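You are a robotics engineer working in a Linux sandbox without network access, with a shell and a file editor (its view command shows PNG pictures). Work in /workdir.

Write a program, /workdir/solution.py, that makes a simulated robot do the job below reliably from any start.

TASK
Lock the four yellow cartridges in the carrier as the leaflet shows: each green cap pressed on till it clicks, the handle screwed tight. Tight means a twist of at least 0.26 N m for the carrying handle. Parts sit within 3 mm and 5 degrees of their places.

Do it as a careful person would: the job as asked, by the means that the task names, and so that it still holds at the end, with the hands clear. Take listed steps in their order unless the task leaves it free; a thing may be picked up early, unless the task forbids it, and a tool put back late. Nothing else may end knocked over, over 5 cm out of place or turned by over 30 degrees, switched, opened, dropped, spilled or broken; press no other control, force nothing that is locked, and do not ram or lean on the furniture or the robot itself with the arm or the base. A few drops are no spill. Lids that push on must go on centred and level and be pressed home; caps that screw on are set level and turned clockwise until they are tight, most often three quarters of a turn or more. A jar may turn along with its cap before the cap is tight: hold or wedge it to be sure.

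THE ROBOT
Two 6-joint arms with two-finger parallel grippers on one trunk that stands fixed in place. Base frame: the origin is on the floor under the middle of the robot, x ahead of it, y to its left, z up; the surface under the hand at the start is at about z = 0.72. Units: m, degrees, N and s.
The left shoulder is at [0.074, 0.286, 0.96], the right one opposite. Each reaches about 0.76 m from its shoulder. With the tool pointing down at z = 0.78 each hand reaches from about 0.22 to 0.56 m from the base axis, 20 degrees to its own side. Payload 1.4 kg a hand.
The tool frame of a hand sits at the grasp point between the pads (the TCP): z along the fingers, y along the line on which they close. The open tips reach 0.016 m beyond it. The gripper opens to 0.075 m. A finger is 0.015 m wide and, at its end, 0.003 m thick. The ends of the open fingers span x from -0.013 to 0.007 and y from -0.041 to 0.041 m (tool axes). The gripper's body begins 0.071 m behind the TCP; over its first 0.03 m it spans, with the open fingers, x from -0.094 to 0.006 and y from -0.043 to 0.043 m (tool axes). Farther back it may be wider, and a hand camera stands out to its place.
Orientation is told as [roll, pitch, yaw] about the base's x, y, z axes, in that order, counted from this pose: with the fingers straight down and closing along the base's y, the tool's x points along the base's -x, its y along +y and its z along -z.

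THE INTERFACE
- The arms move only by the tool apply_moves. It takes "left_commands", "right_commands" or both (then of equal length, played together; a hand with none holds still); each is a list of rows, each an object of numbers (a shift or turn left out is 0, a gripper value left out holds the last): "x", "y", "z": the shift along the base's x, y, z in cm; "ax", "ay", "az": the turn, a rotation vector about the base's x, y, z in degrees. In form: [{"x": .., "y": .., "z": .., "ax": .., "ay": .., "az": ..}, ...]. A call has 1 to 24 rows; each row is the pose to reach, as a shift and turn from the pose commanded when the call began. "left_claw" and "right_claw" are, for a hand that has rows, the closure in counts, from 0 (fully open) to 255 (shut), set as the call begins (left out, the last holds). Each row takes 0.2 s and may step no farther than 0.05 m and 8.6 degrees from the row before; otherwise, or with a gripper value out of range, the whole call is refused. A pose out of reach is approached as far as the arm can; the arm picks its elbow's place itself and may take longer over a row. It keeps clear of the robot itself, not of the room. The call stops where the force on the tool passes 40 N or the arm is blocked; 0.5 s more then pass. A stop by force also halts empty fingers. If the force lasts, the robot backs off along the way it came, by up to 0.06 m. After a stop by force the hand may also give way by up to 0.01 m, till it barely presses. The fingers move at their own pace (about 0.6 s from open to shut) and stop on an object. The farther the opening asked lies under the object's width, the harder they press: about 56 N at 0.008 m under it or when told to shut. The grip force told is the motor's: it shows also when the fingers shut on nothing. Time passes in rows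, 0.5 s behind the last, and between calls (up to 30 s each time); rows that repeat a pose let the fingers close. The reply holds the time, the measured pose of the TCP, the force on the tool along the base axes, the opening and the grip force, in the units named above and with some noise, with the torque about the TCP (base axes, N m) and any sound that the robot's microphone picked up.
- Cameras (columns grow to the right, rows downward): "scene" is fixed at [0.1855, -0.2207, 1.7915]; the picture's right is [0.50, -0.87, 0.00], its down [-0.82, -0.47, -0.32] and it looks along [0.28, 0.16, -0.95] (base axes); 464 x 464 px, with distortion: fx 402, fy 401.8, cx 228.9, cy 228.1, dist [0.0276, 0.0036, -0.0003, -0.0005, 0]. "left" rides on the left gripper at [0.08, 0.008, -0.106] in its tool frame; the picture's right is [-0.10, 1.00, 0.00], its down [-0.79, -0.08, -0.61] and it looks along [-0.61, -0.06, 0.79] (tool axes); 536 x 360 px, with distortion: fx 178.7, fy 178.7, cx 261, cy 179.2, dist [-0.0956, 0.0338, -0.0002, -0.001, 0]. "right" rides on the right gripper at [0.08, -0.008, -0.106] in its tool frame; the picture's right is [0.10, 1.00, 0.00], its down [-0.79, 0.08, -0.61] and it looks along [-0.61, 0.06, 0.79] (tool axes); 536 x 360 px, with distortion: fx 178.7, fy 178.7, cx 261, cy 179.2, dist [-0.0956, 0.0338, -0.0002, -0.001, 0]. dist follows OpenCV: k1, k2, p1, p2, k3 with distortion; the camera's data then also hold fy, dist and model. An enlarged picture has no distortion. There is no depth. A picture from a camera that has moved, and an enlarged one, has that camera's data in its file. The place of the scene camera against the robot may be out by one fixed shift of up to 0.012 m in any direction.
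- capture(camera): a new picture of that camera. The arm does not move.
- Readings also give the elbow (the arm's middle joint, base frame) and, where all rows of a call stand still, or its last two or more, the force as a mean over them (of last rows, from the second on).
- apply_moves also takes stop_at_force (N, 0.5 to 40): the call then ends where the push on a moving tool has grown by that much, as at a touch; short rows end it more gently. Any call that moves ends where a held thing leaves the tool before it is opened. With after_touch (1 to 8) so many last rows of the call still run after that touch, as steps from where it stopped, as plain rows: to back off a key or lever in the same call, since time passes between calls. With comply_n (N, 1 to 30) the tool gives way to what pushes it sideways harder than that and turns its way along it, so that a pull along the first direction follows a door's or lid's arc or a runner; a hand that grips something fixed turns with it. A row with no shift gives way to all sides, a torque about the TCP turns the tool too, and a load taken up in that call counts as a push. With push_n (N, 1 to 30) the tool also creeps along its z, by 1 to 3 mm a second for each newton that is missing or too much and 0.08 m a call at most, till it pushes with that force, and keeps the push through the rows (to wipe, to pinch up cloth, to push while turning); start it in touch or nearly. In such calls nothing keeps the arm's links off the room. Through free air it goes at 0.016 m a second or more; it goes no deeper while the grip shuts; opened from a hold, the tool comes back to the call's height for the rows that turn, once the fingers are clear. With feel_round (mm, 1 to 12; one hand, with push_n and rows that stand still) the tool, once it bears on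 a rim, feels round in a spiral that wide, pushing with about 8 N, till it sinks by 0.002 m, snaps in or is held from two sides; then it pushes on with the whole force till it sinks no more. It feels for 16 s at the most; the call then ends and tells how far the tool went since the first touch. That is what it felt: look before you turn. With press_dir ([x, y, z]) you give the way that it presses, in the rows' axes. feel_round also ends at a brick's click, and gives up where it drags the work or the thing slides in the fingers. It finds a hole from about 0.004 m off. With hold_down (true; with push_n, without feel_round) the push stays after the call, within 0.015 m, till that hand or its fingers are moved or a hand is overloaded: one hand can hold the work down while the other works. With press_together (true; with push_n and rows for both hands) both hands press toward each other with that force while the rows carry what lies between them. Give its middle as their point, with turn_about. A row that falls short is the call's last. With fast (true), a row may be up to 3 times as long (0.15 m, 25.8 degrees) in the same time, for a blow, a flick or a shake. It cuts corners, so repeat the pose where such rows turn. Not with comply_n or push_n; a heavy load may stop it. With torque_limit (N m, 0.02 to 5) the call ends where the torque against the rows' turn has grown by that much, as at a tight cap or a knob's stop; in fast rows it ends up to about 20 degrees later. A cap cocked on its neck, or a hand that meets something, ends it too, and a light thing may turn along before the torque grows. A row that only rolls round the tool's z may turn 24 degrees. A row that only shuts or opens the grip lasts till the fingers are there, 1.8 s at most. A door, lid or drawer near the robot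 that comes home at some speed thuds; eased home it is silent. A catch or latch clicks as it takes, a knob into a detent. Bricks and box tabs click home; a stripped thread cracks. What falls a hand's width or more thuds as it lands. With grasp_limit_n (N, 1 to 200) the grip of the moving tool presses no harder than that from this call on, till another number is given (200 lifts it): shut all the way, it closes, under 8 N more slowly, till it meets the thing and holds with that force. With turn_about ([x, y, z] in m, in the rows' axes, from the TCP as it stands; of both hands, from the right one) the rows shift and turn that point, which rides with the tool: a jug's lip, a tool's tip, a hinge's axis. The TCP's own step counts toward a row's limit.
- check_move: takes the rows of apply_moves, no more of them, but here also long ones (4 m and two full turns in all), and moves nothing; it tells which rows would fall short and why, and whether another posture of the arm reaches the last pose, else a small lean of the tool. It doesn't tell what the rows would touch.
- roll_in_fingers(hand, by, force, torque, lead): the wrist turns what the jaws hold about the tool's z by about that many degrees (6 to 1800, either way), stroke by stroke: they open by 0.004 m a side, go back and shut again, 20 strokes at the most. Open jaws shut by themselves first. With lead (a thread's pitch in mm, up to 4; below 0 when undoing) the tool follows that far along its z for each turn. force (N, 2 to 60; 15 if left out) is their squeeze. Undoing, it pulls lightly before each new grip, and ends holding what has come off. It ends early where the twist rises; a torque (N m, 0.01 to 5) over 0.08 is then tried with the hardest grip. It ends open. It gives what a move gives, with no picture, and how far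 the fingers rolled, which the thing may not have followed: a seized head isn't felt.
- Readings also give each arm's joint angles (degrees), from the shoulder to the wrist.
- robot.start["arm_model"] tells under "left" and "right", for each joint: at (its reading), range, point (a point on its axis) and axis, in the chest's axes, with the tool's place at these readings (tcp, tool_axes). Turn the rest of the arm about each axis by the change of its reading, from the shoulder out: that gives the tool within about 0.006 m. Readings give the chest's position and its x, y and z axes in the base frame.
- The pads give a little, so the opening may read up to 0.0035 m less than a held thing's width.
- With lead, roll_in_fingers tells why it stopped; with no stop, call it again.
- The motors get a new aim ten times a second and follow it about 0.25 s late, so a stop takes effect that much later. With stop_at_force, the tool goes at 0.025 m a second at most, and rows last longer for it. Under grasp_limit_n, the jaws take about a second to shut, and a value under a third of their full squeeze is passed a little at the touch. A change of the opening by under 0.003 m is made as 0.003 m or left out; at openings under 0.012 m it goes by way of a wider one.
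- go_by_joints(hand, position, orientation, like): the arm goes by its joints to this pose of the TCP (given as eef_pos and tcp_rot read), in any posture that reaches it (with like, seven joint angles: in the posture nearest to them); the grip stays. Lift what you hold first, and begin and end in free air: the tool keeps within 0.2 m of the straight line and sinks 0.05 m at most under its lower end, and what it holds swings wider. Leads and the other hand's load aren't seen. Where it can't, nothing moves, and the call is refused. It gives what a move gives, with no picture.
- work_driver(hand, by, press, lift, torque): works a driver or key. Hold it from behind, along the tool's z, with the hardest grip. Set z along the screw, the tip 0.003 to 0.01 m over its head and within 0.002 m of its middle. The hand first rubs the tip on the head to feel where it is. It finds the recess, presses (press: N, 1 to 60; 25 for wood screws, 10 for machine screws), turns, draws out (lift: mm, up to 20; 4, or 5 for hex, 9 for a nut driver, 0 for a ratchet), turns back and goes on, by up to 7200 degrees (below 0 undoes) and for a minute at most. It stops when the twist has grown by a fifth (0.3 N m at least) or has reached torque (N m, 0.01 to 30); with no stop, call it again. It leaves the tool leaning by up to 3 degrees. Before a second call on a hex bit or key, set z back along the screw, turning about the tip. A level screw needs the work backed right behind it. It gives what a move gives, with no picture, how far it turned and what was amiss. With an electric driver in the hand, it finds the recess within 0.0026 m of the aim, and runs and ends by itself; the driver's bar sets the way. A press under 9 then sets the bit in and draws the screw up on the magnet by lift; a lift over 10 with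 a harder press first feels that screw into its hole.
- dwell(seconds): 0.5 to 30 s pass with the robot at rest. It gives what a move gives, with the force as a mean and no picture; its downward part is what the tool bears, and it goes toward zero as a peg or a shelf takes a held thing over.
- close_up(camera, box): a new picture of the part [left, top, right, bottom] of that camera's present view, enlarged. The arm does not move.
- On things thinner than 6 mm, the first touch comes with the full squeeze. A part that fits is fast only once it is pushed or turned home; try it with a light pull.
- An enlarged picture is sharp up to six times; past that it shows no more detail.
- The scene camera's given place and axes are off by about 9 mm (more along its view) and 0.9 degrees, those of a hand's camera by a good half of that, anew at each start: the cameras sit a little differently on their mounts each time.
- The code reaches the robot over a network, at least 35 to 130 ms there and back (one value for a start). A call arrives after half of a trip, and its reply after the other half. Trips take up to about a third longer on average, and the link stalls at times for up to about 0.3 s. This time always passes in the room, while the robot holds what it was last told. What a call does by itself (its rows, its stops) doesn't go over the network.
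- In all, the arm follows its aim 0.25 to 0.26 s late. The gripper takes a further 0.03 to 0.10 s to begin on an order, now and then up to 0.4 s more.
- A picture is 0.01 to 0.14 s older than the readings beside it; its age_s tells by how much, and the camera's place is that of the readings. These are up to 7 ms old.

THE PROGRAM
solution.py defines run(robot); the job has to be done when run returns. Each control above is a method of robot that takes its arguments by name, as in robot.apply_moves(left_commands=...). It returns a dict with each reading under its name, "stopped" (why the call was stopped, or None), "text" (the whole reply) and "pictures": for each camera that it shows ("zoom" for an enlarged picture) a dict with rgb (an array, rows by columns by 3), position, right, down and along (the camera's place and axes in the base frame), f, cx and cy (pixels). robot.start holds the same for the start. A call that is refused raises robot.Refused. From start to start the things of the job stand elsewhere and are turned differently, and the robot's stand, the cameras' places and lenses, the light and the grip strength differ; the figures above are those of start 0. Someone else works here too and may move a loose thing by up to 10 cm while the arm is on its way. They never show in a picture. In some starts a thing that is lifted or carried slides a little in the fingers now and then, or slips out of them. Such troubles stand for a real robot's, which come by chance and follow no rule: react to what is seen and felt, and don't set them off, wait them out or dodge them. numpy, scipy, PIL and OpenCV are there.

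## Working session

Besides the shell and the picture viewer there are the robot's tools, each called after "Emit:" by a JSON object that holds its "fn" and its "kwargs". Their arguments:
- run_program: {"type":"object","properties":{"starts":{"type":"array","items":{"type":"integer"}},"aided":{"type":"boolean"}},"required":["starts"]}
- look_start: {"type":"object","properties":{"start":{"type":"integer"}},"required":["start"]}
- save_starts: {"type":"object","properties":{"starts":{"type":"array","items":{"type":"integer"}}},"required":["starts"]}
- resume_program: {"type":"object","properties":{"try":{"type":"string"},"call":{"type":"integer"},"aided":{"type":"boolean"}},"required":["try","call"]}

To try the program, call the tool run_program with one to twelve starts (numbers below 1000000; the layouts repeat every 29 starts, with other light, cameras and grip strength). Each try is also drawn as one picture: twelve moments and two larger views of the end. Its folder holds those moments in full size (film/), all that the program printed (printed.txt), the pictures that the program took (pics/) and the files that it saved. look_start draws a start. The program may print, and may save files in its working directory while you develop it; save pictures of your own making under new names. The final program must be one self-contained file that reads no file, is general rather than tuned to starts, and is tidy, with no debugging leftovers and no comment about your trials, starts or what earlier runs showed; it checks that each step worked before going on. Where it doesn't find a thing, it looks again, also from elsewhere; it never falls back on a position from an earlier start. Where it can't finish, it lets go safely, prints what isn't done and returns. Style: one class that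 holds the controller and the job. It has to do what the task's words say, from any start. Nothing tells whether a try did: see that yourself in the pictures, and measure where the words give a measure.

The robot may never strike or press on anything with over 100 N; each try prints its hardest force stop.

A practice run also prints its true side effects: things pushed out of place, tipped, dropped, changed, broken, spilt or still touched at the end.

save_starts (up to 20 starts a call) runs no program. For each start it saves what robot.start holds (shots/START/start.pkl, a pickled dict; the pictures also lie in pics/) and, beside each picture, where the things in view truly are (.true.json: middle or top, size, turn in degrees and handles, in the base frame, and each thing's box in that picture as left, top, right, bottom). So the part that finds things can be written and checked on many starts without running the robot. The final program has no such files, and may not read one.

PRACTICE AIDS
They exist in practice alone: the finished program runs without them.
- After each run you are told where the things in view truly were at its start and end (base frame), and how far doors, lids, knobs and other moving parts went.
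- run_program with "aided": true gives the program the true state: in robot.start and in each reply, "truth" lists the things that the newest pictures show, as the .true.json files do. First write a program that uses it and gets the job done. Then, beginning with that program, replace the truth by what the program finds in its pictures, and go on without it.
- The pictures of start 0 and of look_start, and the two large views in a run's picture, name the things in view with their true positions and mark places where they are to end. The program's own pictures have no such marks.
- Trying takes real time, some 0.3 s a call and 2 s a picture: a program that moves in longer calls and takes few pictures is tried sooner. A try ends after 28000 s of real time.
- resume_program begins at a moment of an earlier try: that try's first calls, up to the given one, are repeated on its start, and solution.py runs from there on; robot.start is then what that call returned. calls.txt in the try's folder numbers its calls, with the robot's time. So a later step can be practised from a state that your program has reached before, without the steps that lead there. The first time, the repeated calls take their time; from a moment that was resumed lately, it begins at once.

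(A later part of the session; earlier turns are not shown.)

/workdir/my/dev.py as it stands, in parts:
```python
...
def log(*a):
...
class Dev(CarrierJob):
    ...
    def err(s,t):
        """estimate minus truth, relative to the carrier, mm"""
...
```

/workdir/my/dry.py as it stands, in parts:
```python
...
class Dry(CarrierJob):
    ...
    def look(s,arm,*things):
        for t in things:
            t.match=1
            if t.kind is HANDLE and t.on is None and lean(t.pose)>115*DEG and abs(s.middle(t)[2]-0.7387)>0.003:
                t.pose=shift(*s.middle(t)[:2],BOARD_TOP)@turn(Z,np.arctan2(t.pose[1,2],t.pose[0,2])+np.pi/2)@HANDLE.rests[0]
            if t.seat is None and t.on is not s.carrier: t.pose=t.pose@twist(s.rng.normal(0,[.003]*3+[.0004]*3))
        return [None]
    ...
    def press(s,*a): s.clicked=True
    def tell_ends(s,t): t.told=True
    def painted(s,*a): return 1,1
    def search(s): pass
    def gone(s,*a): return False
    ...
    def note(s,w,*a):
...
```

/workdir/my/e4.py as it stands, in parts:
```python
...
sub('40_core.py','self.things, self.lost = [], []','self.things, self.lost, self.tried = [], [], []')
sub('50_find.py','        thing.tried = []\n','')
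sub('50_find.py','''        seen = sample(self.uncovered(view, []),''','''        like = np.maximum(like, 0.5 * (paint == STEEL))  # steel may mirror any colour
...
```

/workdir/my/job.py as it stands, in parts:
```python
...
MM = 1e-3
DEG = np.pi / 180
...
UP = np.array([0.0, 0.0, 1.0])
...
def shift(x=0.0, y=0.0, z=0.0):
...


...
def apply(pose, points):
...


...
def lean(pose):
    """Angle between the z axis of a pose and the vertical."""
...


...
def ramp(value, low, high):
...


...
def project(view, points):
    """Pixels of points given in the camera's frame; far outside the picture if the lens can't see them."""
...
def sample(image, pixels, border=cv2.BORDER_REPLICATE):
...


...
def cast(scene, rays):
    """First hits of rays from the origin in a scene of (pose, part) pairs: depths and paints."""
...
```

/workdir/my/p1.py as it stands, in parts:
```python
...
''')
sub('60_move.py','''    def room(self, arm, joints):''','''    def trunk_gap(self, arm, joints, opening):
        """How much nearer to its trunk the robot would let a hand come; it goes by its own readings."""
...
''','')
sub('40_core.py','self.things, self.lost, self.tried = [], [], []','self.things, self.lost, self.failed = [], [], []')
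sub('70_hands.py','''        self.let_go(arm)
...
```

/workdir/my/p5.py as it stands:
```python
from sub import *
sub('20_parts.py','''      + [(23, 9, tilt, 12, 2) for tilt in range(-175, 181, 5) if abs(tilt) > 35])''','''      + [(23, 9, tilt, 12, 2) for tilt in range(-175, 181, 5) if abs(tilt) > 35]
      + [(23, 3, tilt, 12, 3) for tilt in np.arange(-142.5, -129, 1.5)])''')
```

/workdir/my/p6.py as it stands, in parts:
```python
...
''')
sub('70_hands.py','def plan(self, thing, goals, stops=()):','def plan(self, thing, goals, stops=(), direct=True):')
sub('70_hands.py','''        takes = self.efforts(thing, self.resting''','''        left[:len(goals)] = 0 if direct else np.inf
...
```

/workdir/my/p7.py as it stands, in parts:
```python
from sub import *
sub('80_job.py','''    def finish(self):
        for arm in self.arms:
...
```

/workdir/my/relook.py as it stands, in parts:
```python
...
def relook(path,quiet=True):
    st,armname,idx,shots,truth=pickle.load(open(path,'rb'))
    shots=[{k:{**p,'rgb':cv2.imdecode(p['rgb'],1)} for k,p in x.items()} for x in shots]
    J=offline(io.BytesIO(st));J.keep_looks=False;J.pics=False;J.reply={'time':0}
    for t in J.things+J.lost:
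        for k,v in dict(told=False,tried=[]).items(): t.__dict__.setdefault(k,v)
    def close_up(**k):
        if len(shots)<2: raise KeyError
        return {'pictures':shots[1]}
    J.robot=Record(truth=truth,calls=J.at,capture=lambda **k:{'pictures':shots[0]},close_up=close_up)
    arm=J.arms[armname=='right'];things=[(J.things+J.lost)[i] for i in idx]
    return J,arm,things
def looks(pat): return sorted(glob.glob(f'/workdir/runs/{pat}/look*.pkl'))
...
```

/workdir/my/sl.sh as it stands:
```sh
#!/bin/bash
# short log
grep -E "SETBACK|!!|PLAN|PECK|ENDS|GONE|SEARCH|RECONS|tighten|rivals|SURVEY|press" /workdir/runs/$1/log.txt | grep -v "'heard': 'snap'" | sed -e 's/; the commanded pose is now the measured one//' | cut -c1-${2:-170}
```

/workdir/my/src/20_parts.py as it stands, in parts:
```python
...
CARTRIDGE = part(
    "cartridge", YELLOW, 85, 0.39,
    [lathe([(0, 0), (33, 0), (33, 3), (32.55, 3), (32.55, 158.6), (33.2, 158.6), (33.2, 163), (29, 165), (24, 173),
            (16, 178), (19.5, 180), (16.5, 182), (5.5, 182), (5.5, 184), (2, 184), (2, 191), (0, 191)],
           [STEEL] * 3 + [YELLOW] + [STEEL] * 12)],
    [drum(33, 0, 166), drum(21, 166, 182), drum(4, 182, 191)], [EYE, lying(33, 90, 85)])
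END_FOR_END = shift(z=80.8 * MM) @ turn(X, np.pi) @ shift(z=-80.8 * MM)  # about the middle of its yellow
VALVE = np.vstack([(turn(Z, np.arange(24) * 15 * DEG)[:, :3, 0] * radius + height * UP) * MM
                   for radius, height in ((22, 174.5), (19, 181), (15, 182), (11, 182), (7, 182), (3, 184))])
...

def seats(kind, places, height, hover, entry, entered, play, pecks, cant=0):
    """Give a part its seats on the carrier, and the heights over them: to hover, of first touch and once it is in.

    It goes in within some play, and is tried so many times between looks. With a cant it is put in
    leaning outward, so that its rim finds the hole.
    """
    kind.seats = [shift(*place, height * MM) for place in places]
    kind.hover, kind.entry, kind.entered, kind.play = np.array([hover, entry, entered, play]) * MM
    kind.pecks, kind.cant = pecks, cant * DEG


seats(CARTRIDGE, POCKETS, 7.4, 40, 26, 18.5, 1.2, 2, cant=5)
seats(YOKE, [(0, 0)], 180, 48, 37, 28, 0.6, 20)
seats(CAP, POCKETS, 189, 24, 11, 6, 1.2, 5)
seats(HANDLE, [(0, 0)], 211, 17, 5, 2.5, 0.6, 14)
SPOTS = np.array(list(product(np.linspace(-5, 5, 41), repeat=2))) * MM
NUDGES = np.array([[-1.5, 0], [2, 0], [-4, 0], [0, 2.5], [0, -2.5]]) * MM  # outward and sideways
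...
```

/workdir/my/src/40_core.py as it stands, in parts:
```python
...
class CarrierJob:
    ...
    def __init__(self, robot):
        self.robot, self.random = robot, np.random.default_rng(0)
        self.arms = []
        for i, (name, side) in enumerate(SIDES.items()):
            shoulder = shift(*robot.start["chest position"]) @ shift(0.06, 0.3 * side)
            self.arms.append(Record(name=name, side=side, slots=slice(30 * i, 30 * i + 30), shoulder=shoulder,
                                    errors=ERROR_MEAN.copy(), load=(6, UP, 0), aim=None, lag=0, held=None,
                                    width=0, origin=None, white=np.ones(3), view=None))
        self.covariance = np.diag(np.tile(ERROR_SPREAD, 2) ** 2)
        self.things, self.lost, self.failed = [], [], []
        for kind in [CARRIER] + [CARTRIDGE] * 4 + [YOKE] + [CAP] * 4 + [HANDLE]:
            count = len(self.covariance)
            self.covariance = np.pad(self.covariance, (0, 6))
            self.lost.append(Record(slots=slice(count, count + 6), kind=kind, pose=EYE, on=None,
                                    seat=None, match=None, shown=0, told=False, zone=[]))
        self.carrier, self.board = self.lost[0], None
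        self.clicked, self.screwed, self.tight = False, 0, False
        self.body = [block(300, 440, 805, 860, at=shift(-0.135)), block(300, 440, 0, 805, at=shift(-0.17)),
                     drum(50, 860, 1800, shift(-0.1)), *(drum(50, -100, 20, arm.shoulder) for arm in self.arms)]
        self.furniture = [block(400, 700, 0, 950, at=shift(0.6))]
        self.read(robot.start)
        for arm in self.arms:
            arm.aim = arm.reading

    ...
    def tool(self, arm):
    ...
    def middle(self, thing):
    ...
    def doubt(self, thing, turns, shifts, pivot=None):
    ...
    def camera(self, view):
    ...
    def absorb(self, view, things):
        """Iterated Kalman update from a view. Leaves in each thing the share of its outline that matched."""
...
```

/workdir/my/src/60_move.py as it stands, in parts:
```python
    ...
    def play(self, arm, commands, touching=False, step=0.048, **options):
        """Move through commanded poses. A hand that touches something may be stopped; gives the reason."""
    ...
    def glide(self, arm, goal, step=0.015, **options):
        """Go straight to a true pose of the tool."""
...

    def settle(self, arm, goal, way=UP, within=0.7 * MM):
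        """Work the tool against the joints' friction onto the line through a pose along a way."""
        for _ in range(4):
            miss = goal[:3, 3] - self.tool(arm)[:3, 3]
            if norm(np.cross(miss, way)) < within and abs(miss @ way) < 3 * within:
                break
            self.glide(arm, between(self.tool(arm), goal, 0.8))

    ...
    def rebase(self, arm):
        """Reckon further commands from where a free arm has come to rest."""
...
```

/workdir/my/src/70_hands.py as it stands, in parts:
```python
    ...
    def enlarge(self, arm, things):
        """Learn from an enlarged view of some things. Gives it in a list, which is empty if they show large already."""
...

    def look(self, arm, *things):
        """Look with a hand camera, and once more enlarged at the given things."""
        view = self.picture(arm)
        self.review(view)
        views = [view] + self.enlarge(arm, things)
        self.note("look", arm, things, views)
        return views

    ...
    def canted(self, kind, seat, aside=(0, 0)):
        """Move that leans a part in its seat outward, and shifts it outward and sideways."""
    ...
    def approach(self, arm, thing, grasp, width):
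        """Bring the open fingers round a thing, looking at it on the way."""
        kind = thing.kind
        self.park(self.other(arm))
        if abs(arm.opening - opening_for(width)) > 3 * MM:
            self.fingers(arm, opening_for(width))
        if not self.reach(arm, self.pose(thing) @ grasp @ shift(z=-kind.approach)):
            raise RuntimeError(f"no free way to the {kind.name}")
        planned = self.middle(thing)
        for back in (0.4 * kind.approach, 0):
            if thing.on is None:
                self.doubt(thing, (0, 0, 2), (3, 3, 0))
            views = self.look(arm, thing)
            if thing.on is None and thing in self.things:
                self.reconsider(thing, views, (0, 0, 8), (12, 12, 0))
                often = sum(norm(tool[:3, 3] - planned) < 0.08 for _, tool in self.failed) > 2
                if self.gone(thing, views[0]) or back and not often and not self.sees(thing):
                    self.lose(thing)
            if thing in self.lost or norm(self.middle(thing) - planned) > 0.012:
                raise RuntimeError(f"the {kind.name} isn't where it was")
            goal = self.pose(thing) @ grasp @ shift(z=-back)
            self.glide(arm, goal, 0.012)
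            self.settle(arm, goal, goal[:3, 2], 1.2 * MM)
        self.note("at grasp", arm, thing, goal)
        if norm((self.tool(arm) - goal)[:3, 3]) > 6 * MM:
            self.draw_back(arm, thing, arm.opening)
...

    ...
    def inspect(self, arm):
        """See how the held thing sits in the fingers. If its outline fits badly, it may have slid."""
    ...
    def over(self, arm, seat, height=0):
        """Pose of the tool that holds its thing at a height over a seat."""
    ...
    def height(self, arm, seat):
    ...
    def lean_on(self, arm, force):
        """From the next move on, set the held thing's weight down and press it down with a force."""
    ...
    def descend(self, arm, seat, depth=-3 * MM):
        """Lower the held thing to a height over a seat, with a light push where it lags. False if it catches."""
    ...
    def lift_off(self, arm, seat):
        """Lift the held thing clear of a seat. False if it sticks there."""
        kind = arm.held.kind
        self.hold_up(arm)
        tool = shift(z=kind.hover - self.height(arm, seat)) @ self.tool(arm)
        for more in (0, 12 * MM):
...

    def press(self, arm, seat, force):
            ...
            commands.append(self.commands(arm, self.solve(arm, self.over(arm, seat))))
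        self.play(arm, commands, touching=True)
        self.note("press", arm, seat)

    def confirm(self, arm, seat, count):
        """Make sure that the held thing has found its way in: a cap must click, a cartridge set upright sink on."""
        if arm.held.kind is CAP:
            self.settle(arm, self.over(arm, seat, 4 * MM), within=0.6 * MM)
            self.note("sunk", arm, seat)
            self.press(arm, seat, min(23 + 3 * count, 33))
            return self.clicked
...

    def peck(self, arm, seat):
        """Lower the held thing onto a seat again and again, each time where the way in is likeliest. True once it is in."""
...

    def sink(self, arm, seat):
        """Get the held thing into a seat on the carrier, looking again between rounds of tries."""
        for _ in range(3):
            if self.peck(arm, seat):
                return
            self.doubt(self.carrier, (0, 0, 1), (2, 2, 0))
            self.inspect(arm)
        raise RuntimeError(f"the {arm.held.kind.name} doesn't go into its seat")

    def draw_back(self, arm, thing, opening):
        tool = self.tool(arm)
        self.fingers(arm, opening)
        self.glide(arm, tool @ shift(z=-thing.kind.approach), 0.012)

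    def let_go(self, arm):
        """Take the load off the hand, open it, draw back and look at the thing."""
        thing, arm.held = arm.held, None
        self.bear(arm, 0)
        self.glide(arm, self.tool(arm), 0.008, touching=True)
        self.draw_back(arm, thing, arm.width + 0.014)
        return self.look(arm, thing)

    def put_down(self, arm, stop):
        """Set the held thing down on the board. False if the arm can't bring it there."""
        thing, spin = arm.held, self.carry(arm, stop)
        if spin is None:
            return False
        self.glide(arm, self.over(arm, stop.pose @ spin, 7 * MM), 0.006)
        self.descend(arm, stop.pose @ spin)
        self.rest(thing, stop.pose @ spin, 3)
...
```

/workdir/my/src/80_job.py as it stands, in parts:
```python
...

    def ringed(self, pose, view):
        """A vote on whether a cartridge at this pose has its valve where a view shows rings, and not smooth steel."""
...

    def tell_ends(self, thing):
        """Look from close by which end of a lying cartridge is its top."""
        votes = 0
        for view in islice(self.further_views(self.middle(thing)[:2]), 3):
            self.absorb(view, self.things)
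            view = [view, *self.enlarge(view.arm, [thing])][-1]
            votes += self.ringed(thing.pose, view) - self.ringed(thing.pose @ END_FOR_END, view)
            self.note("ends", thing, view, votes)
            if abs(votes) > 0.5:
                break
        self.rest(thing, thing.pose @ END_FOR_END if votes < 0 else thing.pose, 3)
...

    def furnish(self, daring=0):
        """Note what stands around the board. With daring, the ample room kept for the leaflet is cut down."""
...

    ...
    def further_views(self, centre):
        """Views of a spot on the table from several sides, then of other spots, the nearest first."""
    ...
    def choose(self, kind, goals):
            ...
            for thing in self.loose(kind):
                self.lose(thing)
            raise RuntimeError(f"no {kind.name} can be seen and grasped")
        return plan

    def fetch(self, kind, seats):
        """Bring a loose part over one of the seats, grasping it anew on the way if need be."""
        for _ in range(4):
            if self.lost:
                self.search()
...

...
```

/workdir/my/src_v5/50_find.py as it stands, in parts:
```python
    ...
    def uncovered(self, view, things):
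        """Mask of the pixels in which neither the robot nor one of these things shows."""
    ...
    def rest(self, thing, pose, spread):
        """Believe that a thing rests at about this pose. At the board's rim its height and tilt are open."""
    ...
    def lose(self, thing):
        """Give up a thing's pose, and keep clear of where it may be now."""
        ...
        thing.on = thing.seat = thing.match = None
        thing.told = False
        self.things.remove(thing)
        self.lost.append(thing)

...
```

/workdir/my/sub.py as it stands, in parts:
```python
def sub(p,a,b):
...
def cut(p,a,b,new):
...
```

```bash
cd /workdir/my; grep -H -B6 -A3 "slipped\|left the tool\|leaves" /workdir/runs/*/log.txt | cut -c14-220 | head -50; for r in 035_start13 035_start14; do echo == $r; ./sl.sh $r 130 | grep -v press; done
```

```text
/025_start7/log.txt-   #453 t567 sunk at[3.4 3.4 4.1] lean[-0.2 -0.2] F[-3.9 -1.9  4.9]
/025_start7/log.txt-  #458 t572 look cartridge m0.77 err[-2.6 -0.3  1. ] true[ 46.  388.   -0.5] tilt 0.9/0 yaw -103.0
/025_start7/log.txt-#458 t572 PLAN cartridge at[482.1 341.5 820.6] left cost 0.1 w65 tilt 40 -> seat[400.5  -4.8 742.5] lean 0
/025_start7/log.txt-  #461 t575 look cartridge m0.68 err[-2.1 -0.2  0.4] true[ 46.  388.   -0.5] tilt 1.1/0 yaw -103.0
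/025_start7/log.txt-  #467 t580 look cartridge m0.68 err[-1.5 -1.1  0. ] true[ 46.  388.   -0.5] tilt 1.3/0 yaw -103.0
/025_start7/log.txt-  #469 t582 at grasp miss[ 0.1  0.5 -0.8]
/025_start7/log.txt:   !! #471 {'stopped': 'stopped in row 6 (left hand): the held thing left the tool; the commanded pose is now the measured one'}
/025_start7/log.txt:#471 t586 SETBACK the cartridge slipped out of the fingers
/025_start7/log.txt-  #472 t586 look
/025_start7/log.txt-#474 t593 SEARCH lost []
/025_start7/log.txt-#474 t593 PLAN cartridge at[483.2 349.3 820.1] left cost 0.1 w65 tilt 40 -> seat[400.3  -4.8 742.5] lean 0
== 035_start13
  #26 t42 rivals handle ['m0.41 f884 ax[-0.5 -0.8]', 'm0.39 f823 ax[-0.5  0.8]', 'm0.66 f1403 ax[ 1.  -0.2]']
SURVEY []
#26 t42 PLAN handle at[580.3 -42.6 736.9] right cost 16.4 w32 tilt 170 -> stop[ 278.2 -217.8  772.3] lean 134
  #55 t89 rivals handle ['m0.63 f284 ax[0. 1.]', 'm0.37 f195 ax[-0.8 -0.5]', 'm0.33 f165 ax[ 0.8 -0.5]']
#55 t89 SEARCH lost []
#55 t89 PLAN cartridge at[308.5 176.1 820.1] right cost 0.5 w65 tilt 50 -> seat[458.1 -29.6 742. ] lean 0
#93 t137 PLAN cartridge at[461.6 181.1 820.1] left cost 0.5 w65 tilt 50 -> seat[459.7  48.4 741.9] lean 0
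  #113 t161 RECONSIDERED cartridge 0.44->0.67 err[0.3 1.6 8.6] true[47.  39.  49.5] tilt 7.3/9 yaw -149.0
  #113 t161 RECONSIDERED cartridge 0.67->0.90 err[-0.   0.4 -0.5] true[47.  39.  49.5] tilt 7.1/9 yaw -149.0
#128 t185 PLAN cartridge at[384.3 404.2 820.2] left cost 0.1 w65 tilt 30 -> seat[378.2  50.5 742. ] lean 0
  #160 t234 PECK aim[0. 0.] touched[ 4.2 -4.1] h23.7
#184 t268 PLAN cartridge at[358.5 284.5 820.2] right cost 1.4 w65 tilt 70 -> seat[378.  -29.9 742.2] lean 0
  #202 t291 RECONSIDERED cartridge 0.35->0.80 err[2.4 3.7 3.6] true[-48.  -46.   43.5] tilt 7.6/7 yaw 82.0
#221 t325 PLAN yoke plate at[ 447.8 -325.4  753.7] right cost 1.0 w30 tilt 35 -> seat[417.6   9.9 914.7] lean 0
  #227 t331 RECONSIDERED carrier 0.35->0.57 err[0. 0. 0.] true[0. 0. 0.] tilt 0.1/0 yaw -90.0
  #242 t348 PECK aim[0. 0.] touched[2.8 1.9] h36.4
  #249 t355 PECK aim[0. 0.] touched[-0.   0.8] h36.4
  #255 t362 PECK aim[ 0.  -0.5] touched[-0.4  0.5] h36.6
#277 t385 PLAN cap at[ 434.  -151.3  743.8] right cost 1.9 w23 tilt 20 -> seat[378.5 -29.5 923.8] lean 0
#306 t419 PLAN cap at[ 545.2 -215.2  743.6] right cost 2.1 w23 tilt 25 -> seat[378.2  49.6 923.7] lean 0
#337 t453 PLAN cap at[558.3  81.1 742.9] left cost 2.2 w23 tilt 25 -> seat[456.   50.8 923.6] lean 0
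  #366 t487 PECK aim[0. 0.] touched[-1.9 -1.5] h0.3
#381 t503 PLAN cap at[ 346.9 -108.   744. ] right cost 2.5 w23 tilt 30 -> seat[459.2 -29.2 923.7] lean 0
#417 t539 PLAN handle at[ 278.2 -210.7  747.2] right cost 3.6 w32 tilt 90 -> seat[417.6   9.7 945.7] lean 0
   !! #571 {'stopped': 'stopped in row 17 (left hand): the torque grew by the amount asked'}
   !! #573 {'stopped': 'stopped in row 8 (left hand): the torque grew by the amount asked'}
  #573 t793 tighten w21.0 T-0.03 F[-1.8, 0.9, 0.7] stopped in row 8 (left hand): the torque grew by the amount  err[0.2 0.3 0.1] t
== 035_start14
  #26 t43 rivals handle ['m0.76 f1652 ax[ 0.8 -0.5]', 'm0.59 f1309 ax[-0.2  1. ]', 'm0.50 f949 ax[-0.7 -0.6]']
SURVEY []
#26 t43 PLAN cartridge at[321.1  97.7 820.4] right cost 0.1 w65 tilt 20 -> seat[395.6 -48.7 741.6] lean 0
#58 t95 PLAN cartridge at[451.5 108.1 820.1] right cost 0.5 w65 tilt 50 -> seat[ 396.1 -129.1  741.7] lean 0
#91 t140 PLAN cartridge at[393.1 227.3 820.1] left cost 0.1 w65 tilt 30 -> seat[316.4 -49.4 741.9] lean 0
#130 t190 PLAN cartridge at[209.7 135.3 820.6] right cost 0.7 w65 tilt 40 -> seat[ 316.6 -129.1  741.9] lean 0
#167 t244 PLAN yoke plate at[ 387.7 -424.   753.7] right cost 0.8 w30 tilt 20 -> seat[356.6 -88.7 914.5] lean 0
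#205 t281 PLAN cap at[ 288.9 -227.3  743.7] right cost 1.8 w23 tilt 15 -> seat[ 316.3 -128.9  923.6] lean 0
#240 t324 PLAN cap at[210.1  14.4 743.5] right cost 2.7 w23 tilt 10 -> seat[315.9 -49.  923.6] lean 0
#275 t364 PLAN cap at[ 204.  -205.3  743.9] right cost 2.8 w23 tilt 15 -> seat[ 396.9 -128.4  923.6] lean 0
#306 t405 PLAN cap at[ 497.5 -103.9  743.4] right cost 8.6 w23 tilt 45 -> seat[396.9 -48.9 923.6] lean 0
#344 t460 PLAN handle at[512.8   9.6 737.6] left cost 11.3 w32 tilt 160 -> stop[407.8 321.1 753.2] lean 103
#370 t492 PLAN handle at[418.9 299.2 747.5] left cost 2.6 w32 tilt 80 -> seat[357.4 -88.4 945.6] lean 0
   !! #521 {'stopped': 'stopped in row 14 (left hand): the torque grew by the amount asked'}
   !! #523 {'stopped': 'stopped in row 10 (left hand): the torque grew by the amount asked'}
  #523 t747 tighten w56.8 T-0.05 F[0.9, -0.1, 0.0] stopped in row 10 (left hand): the torque grew by the amount err[ 0.2  0.  -0.2
```

```bash
cd /workdir/my; cat > p8.py <<'E'
from sub import *
# ---- ends
cut('80_job.py','    def ringed(self, pose, view):','    def furnish(','''    def tell_ends(self, thing):
        """Look from close by which end of a lying cartridge is its top."""
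        for view in islice(self.further_views(self.middle(thing)[:2]), 5):
            self.absorb(view, self.things)
            self.weigh_ends(thing, [view, *self.enlarge(view.arm, [thing])][-1])
            if thing.votes > 0.7:
                break
        thing.told = True

''')
sub('70_hands.py','''    def look(self, arm, *things):''','''    def weigh_ends(self, thing, view):
        """Vote on which end of a lying cartridge has the valve, which shows as rings while the bottom is smooth."""
        clear = self.uncovered(view, [other for other in self.things if other is not thing])
        clear, light = cv2.erode(clear, np.ones((15, 15))), np.log(view.image.sum(2) + 30)
        for sign, pose in ((1, thing.pose), (-1, thing.pose @ END_FOR_END)):
            pose = inv(self.camera(view)[0]) @ pose
            points = apply(pose, VALVE)
            pixels, fine = project(view, points)[None], MM * view.focal[0] / norm(points[0])
            detail = np.abs(cv2.GaussianBlur(light, (0, 0), 0.3 * fine) - cv2.GaussianBlur(light, (0, 0), 2.5 * fine))
            seen = sample(clear, pixels, cv2.BORDER_CONSTANT)[0] * (cast([(pose, CARTRIDGE)], points)[0] > 0.99)
            self.note("ringed", seen, sample(detail, pixels)[0], fine)
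            thing.votes += sign * np.mean(seen * (2 * ramp(sample(detail, pixels)[0], 0.03, 0.1) - 1))
        self.note("ends", thing, view, thing.votes)
        if thing.votes < 0:
            thing.votes = -thing.votes
            self.rest(thing, thing.pose @ END_FOR_END, 3)

    def look(self, arm, *things):''')
sub('70_hands.py','''        planned = self.middle(thing)
        for back''','''        planned = apply(self.pose(thing), np.outer([0, 1], kind.middle))
        for back''')
sub('70_hands.py','norm(tool[:3, 3] - planned) < 0.08','norm(tool[:3, 3] - planned[1]) < 0.08')
sub('70_hands.py','''                    self.lose(thing)
            if thing in self.lost or norm(self.middle(thing) - planned) > 0.012:
''','''                    self.lose(thing)
                elif kind is CARTRIDGE and lean(thing.pose) > 45 * DEG:
                    self.weigh_ends(thing, views[-1])
            moved = norm(apply(self.pose(thing), np.outer([0, 1], kind.middle)) - planned, axis=1).max()
            if thing in self.lost or moved > 0.012:
''')
sub('50_find.py','        thing.told = False\n','        thing.told, thing.votes = False, 0\n')
sub('40_core.py','told=False, zone','told=False, votes=0, zone')
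sub('dev.py','''            for t in things:
                if t.kind is CARTRIDGE and t.on is None: s.ringed(t.pose,views[-1])
''','')
sub('relook.py','told=False,tried=[]','told=False,votes=0')
sub('dry.py','''    def tell_ends(s,t): t.told=True
''','''    def tell_ends(s,t): t.told=True
    def weigh_ends(s,*a): pass
''')
# ---- caps
sub('60_move.py','def settle(self, arm, goal, way=UP, within=0.7 * MM):','def settle(self, arm, goal, way=UP, within=0.7 * MM, tries=4):')
sub('60_move.py','''        for _ in range(4):
            miss = goal''','''        for _ in range(tries):
            miss = goal''')
sub('70_hands.py','''self.settle(arm, self.over(arm, seat, 4 * MM), within=0.6 * MM)''','''self.settle(arm, self.over(arm, seat, MM), tries=7)''')
sub('70_hands.py','min(23 + 3 * count, 33)','min(23 + 1.5 * count, 33)')
sub('70_hands.py','''        self.play(arm, commands, touching=True)
''','''        if "blocked" in (self.play(arm, commands, touching=True) or ""):
            self.lean_on(arm, 0.1 * force)  # the robot now aims at the reading of the bent arm, which still presses
            self.rebase(arm)
''')
cut('70_hands.py','    def peck(self, arm, seat):','    def draw_back(','''    def sink(self, arm, seat):
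        """Lower the held thing onto a seat again and again, each time where the way in is likeliest, until it is in."""
        kind = arm.held.kind
        prior, unfelt, drift = np.exp(-(SPOTS ** 2).sum(1) / 2 / (2 * kind.play) ** 2), np.ones(len(SPOTS)), np.zeros(2)
        for count in range(kind.pecks * kind.rounds):
            aside, pose = SPOTS[(prior * unfelt).argmax()], self.carrier.pose @ seat
            spot = shift(*aside - drift) @ pose
            spots = [self.canted(kind, seat, nudge) @ spot for nudge in NUDGES] if kind.cant else [spot]
            self.glide(arm, self.over(arm, spots[0], kind.entry + 6 * MM), 0.004)
            self.settle(arm, self.over(arm, spots[0], kind.entry + 4 * MM))
            if any(self.descend(arm, nudged, kind.entered) for nudged in spots) and self.confirm(arm, spot, count):
                return
            *miss, height = (self.pose(arm.held) - spots[-1])[:3, 3]
            touched = aside - drift + miss
            self.note("peck", aside, touched, height)
            unfelt *= 1 - 0.9 * np.exp(-((SPOTS - touched) ** 2).sum(1) / 2 / kind.play ** 2)
            drift += 0.4 * (miss - drift)
            if not self.lift_off(arm, pose) and self.height(arm, pose) < kind.entered:
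                return
            if height > kind.entry + 5 * MM or (count + 1) % kind.pecks == 0:
                self.doubt(self.carrier, (0, 0, 1), (2, 2, 0))
                self.inspect(arm)
                unfelt **= 0.5
                too_high += height > kind.entry + 5 * MM
                if too_high > 2:
                    break
        raise RuntimeError(f"the {kind.name} doesn't go into its seat")

''')
sub('70_hands.py','''        kind = arm.held.kind
        prior, unfelt''','''        kind, too_high = arm.held.kind, 0
        prior, unfelt''')
sub('20_parts.py','play, pecks, cant=0)','play, pecks, rounds, cant=0)')
sub('20_parts.py','and is tried so many times between looks.','and is tried in rounds of pecks, with a look between them.')
sub('20_parts.py','kind.pecks, kind.cant = pecks, cant * DEG','kind.pecks, kind.rounds, kind.cant = pecks, rounds, cant * DEG')
sub('20_parts.py','18.5, 1.2, 2, cant=5','18.5, 1.2, 1, 5, cant=5')
sub('20_parts.py','0.6, 20)','0.6, 12, 5)')
sub('20_parts.py','1.2, 5)\n','1.2, 2, 6)\n')
sub('20_parts.py','0.6, 14)','0.6, 10, 5)')
E
python3 p8.py; python3 build.py; cat > t_ends.py <<'E'
from relook import *
dev.log=lambda *a:print(*a)
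for f in looks('03[35]*'):
    J,arm,things=relook(f)
    if things and things[0].kind is CARTRIDGE and things[0].on is None and lean(things[0].pose)>1:
        J.note=lambda *a:None
        try: v=J.look(arm,*things)
        except KeyError: continue
        t=things[0];t.votes=10
        if t in J.things: J.weigh_ends(t,v[-1]);print(f[14:],round(t.votes-10,2),J.err(t)[:22])
E
python3 t_ends.py
```

```text
1885 linesTraceback (most recent call last):
  File "/workdir/my/t_ends.py", line 7, in <module>
    try: v=J.look(arm,*things)
           ~~~~~~^^^^^^^^^^^^^
  File "/workdir/my/dev.py", line 88, in look
    s.dump(f)
    ~~~~~~^^^
  File "/workdir/my/dev.py", line 105, in dump
    P(f).dump(d);f.flush()
    ~~~~~~~~~^^^
_pickle.PicklingError: Can't pickle <function <lambda> at 0x7f82a472c9a0>: attribute lookup <lambda> on __main__ failed
```

```bash
cd /workdir/my; ls; ls src; wc -l src/*; cat t_ends.py; cat dev.py | head -120
```

```text
__pycache__
a.png
b.png
ba.py
build.py
c.png
cams.py
cams5.pkl
cams8.pkl
colours.pkl
dev.py
dim.json
dim2.json
dims.py
dry.py
e1.py
e2.py
e3.py
e4.py
e5.py
err.py
err2.py
job.py
kin0.py
lg.py
lib.py
mo.py
mont.py
ortho.py
p1.py
p2.py
p3.py
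p4.py
p5.py
p6.py
p7.py
p8.py
pick_survey.py
relook.py
run_all.py
sfm.py
sl.sh
sm.sh
src
src_v1
src_v2
src_v3
src_v4
src_v5
sub.py
t_all_looks.py
t_bias.py
t_bias2.py
t_block.py
t_body.py
t_body2.py
t_cap.py
t_col.py
t_col2.py
t_crop.py
t_ends.py
t_find.py
t_h.py
t_h2.py
t_hard.py
t_hard2.py
t_leaf.py
t_order.py
t_plan.py
t_plat.py
t_plat2.py
t_plat3.py
t_r2.py
t_r3.py
t_raw.py
t_route.py
t_stiff.py
t_stroke.py
t_w2.py
t_w3.py
t_w4.py
t_w5.py
t_w6.py
t_why.py
t_wire.py
vis.py
x_body.py
x_yoke.py
10_head.py
20_parts.py
30_vision.py
40_core.py
50_find.py
60_move.py
70_hands.py
80_job.py
   185 src/10_head.py
   159 src/20_parts.py
   245 src/30_vision.py
   228 src/40_core.py
   168 src/50_find.py
   205 src/60_move.py
   370 src/70_hands.py
   325 src/80_job.py
  1885 total
from relook import *
dev.log=lambda *a:print(*a)
for f in looks('03[35]*'):
    J,arm,things=relook(f)
    if things and things[0].kind is CARTRIDGE and things[0].on is None and lean(things[0].pose)>1:
        J.note=lambda *a:None
        try: v=J.look(arm,*things)
        except KeyError: continue
        t=things[0];t.votes=10
        if t in J.things: J.weigh_ends(t,v[-1]);print(f[14:],round(t.votes-10,2),J.err(t)[:22])
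from job import *
import job,pickle,time,os,sys
from mont import mont
np.set_printoptions(precision=1,suppress=True,linewidth=200)
NAMES={'carrier base':CARRIER,'yellow gas cartridge':CARTRIDGE,'yoke plate':YOKE,'green stem cap':CAP,'carrying handle':HANDLE}
KINDS={k.name:k for k in NAMES.values()}
CEN={'carrier':108,'cartridge':95.5,'yoke plate':13,'cap':9,'handle':24.5}
SKIP=('left_','right_','chest','text','pictures','time','truth','head pan')
def log(*a):
    with open('log.txt','a') as f: print(*a,file=f)
class Spy:
    quiet=False
    def __init__(s,r): s.r=r;s.start=r.start;s.Refused=r.Refused;s.calls=0;s.log=[];s.shots=[];s.truth=r.start.get('truth')
    def __getattr__(s,n):
        f=getattr(s.r,n)
        def g(**k):
            s.calls+=1;o=f(**k);s.log.append((n,k,{a:b for a,b in o.items() if a not in('pictures','text')}))
            if o.get('pictures'): s.shots.append(o['pictures'])
            if o.get('truth'): s.truth=o['truth']
            x={a:b for a,b in o.items() if not a.startswith(SKIP) and b is not None and a!='taken' and 'joints allow' not in a and 'an f, cx' not in a}
            x={a:b for a,b in x.items() if not a.startswith(('stopped in','stops so'))}
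            if s.quiet: x.pop('stopped',0)
            if x and n!='check_move': log(f'   !! #{s.calls}',x)
            return o
        return g
def overlay(J,v,scale=1,things=None):
    im=cv2.resize(np.clip(v.image,0,255).astype(np.uint8),None,fx=scale,fy=scale,interpolation=cv2.INTER_CUBIC)
    for s in J.sightings(v,J.things if things is None else things):
        for u in s.edges.pixels: cv2.circle(im,tuple(np.round((u*scale+(scale-1)/2)*16).astype(int)),12,(255,0,255),-1,cv2.LINE_AA,4)
    return im
class Dev(CarrierJob):
    most=5;pics=True;loud=True;keep=None
    def __init__(s,robot): super().__init__(Spy(robot))
    def err(s,t):
        """estimate minus truth, relative to the carrier, mm"""
        T=s.robot.truth or [];c=apply(s.pose(t),np.array([0,0,CEN[t.kind.name]/1000]))[0]
        b=[o for o in T if o['name']=='carrier base']
        if b and not hasattr(s,'b0'): s.b0=np.array(b[0]['centre'])
        if b: s.b0=np.array(b[0]['centre'])
        o=[o for o in T if NAMES.get(o['name']) is t.kind]
        if not o or not hasattr(s,'b0'): return '?'
        c=c-apply(s.pose(s.carrier),np.array([0,0,.108]))[0]+s.b0
        o=min(o,key=lambda o:norm(c-o['centre']))
        return f"err{(c-o['centre'])*1000} true{(o['centre']-s.b0)*1000+[0,0,108-CEN[t.kind.name]]} tilt {lean(s.pose(t))/DEG:.1f}/{o['tilt']} yaw {o['yaw']}"
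    def state(s,arm,tag='',goal=None):
        r=s.reply;n=arm.name;e='' if goal is None else f"miss{(s.tool(arm)-goal)[:3,3]*1000}"
        print(f"  #{s.robot.calls} t{r['time']:.0f} {tag} {e} F{np.array(r.get(n+'_mean force',r[n+'_ft_force']))} T{np.round(r[n+'_wrist_torque'],2).tolist()} w{arm.opening*1000:.1f} g{r[n+'_grasp_force']}")
    def true_of(s,t):
        c=apply(s.pose(t),np.array([0,0,CEN[t.kind.name]/1000]))[0]
        o=[o for o in s.robot.truth or [] if NAMES.get(o['name']) is t.kind]
        return min(o,key=lambda o:norm(c-o['centre'])) if o else None
    def note(s,w,*a):
        n=f"#{s.robot.calls} t{s.reply['time']:.0f}" if hasattr(s,'reply') else ''
        if w=='look':
            arm,things,views=a
            if s.pics:
                for i,v in enumerate(views): cv2.imwrite(f'o{s.robot.calls-len(views)+i+1:04d}.jpg',overlay(s,v)[...,::-1])
            log(f'  {n} look',*[f"{t.kind.name} m{-1 if t.match is None else t.match:.2f} p{s.painted(t,views[0])[0]:.2f} {s.err(t)}"+(f" hand{t.pose[:3,3]*1000}" if t is arm.held else '') for t in things],*[f'BAD {t.kind.name} {t.match:.2f}/{t.shown:.0f}/p{s.painted(t,views[0])[0]:.2f}' for t in s.things if t.match is not None and t.match<0.45 and t not in things and t.on is None])
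        elif w in('sink','sunk','press'):
            d=inv(frame(a[1][:3,3]))@s.pose(a[0].held);r=s.reply;m=a[0].name
            log(f"   {n} {w} at{d[:3,3]*1000} lean{d[:2,2]/DEG} F{np.array(r[m+'_ft_force'])}")
        elif w=='at grasp': log(f"  {n} at grasp miss{(s.tool(a[0])-a[2])[:3,3]*1000}")
        elif w=='plan':
            p=a[0];log(f"{n} PLAN {p.thing.kind.name} at{s.middle(p.thing)*1000} {p.arm.name} cost {p.cost:.1f} w{p.width*1000:.0f} tilt {180-lean(p.grasp)/DEG:.0f} -> {'seat' if p.goal.seat is not None else 'stop'}{p.goal.pose[:3,3]*1000} lean {lean(p.goal.pose)/DEG:.0f}")
        elif w=='seated': log(f"{n} SEATED {a[0].kind.name} {s.err(a[0])}");s.save(f'at{s.robot.calls:04d}')
        elif w in('stroke','tighten'):
            r=s.reply;m=a[0].name;log(f"  {n} {w} w{a[0].opening*1000:.1f} T{r[m+'_wrist_torque'][2]} F{r[m+'_ft_force']} {(a[2] or '')[:60]} {s.err(a[1])} car {[o['yaw'] for o in s.robot.truth or [] if 'base' in o['name']]}")
        elif w=='reconsider':
            if s.matched(a[0])>max(a[1]+.17,.5): log(f"  {n} RECONSIDERED {a[0].kind.name} {a[1]:.2f}->{s.matched(a[0]):.2f} {s.err(a[0])}")
        elif w=='ringed':
            if a[0].any(): log(f"     ringed seen {a[0].mean():.2f} px/mm {a[2]:.1f} q",np.round(np.quantile(a[1][a[0]>0],[.1,.25,.5,.75,.9]),3).tolist())
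        elif w=='ends':
            v=a[1];pickle.dump((inv(s.camera(v)[0])@a[0].pose,v.image.astype(np.float16),v.focal,v.centre,v.distortion,s.uncovered(v,[]).astype(np.uint8),a[0].pose,s.true_of(a[0])),open(f'ends{s.robot.calls:04d}.pkl','wb'))
            cv2.imwrite(f'o{s.robot.calls:04d}.jpg',overlay(s,a[1])[...,::-1]);log(f"  {n} ENDS votes {a[2]:.2f} axis{a[0].pose[:2,2]} {s.err(a[0])}")
        elif w=='peck': log(f"  {n} PECK aim{a[0]*1000} touched{a[1]*1000} h{a[2]*1000:.1f}")
        elif w=='rivals':
            if len(a[1])>1: log(f"  {n} rivals {a[0].kind.name}",[f'm{t.match:.2f} f{t.fill:.0f} ax{p[:2,2].round(1)}' for p,t in zip(a[1],a[2])])
        elif w=='gone': log(f"{n} GONE {a[0].kind.name} {a[0].match:.2f}/{a[0].shown:.0f} {s.err(a[0])}")
        elif w=='search':
            log(f"{n} SEARCH lost {[t.kind.name for t in s.lost]}");cv2.imwrite(f'o{s.robot.calls:04d}.jpg',overlay(s,a[0])[...,::-1])
        elif w=='setback': 
            log(f"{n} SETBACK",sys.exc_info()[1]);s.nset=getattr(s,'nset',0)+1
            if s.nset>s.most: raise SystemError('too many setbacks')
    def look(s,arm,*things):
        import io
        f=io.BytesIO();vs=[a.view for a in s.arms];idx=[(s.things+s.lost).index(t) for t in things]
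        for a in s.arms: a.view=None
        s.dump(f)
        for a,v in zip(s.arms,vs): a.view=v
        s.robot.shots=[];views=super().look(arm,*things)
        if s.keep_looks:
            sh=[{k:{**p,'rgb':cv2.imencode('.png',p['rgb'])[1]} for k,p in x.items()} for x in s.robot.shots]
            pickle.dump((f.getvalue(),arm.name,idx,sh,s.robot.truth),open(f'look{s.robot.calls:04d}.pkl','wb'))
        return views
    keep_looks=True
    def survey(s):
        super().survey();log('SURVEY',[t.kind.name for t in s.lost]);s.save(f'at{s.robot.calls:04d}')
    def save(s,name):
        s.dump(open(name+'.pkl','wb'));pickle.dump(s.robot.log,open('log.pkl','wb'));log('saved',name,'cpu',round(time.process_time()))
    def dump(s,f):
        s.at=s.robot.calls;d={k:v for k,v in s.__dict__.items() if k not in('robot','reply')}
        d['arms']=s.arms
        class P(pickle.Pickler):
            def persistent_id(_,o): return next((n for n,k in KINDS.items() if k is o),None) or next(((n,i) for n,k in KINDS.items() for i,x in enumerate(getattr(k,'seats',())) if x is o),None)
        P(f).dump(d);f.flush()
    def restore_from(s,path):
        class U(pickle.Unpickler):
            def persistent_load(_,n): return KINDS[n] if isinstance(n,str) else KINDS[n[0]].seats[n[1]]
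        s.__dict__.update(U(open(path,'rb') if isinstance(path,str) else path).load());s.robot.calls=s.at
        for a in s.arms:
            for k,v in dict(lag=0,origin=None).items(): a.__dict__.setdefault(k,v)
        s.__dict__.setdefault('failed',[])
        s.__dict__.setdefault('random',np.random.default_rng(0));return s
def offline(path):
    J=Dev.__new__(Dev);J.robot=Record(truth=None,calls=0);return J.restore_from(path)
```

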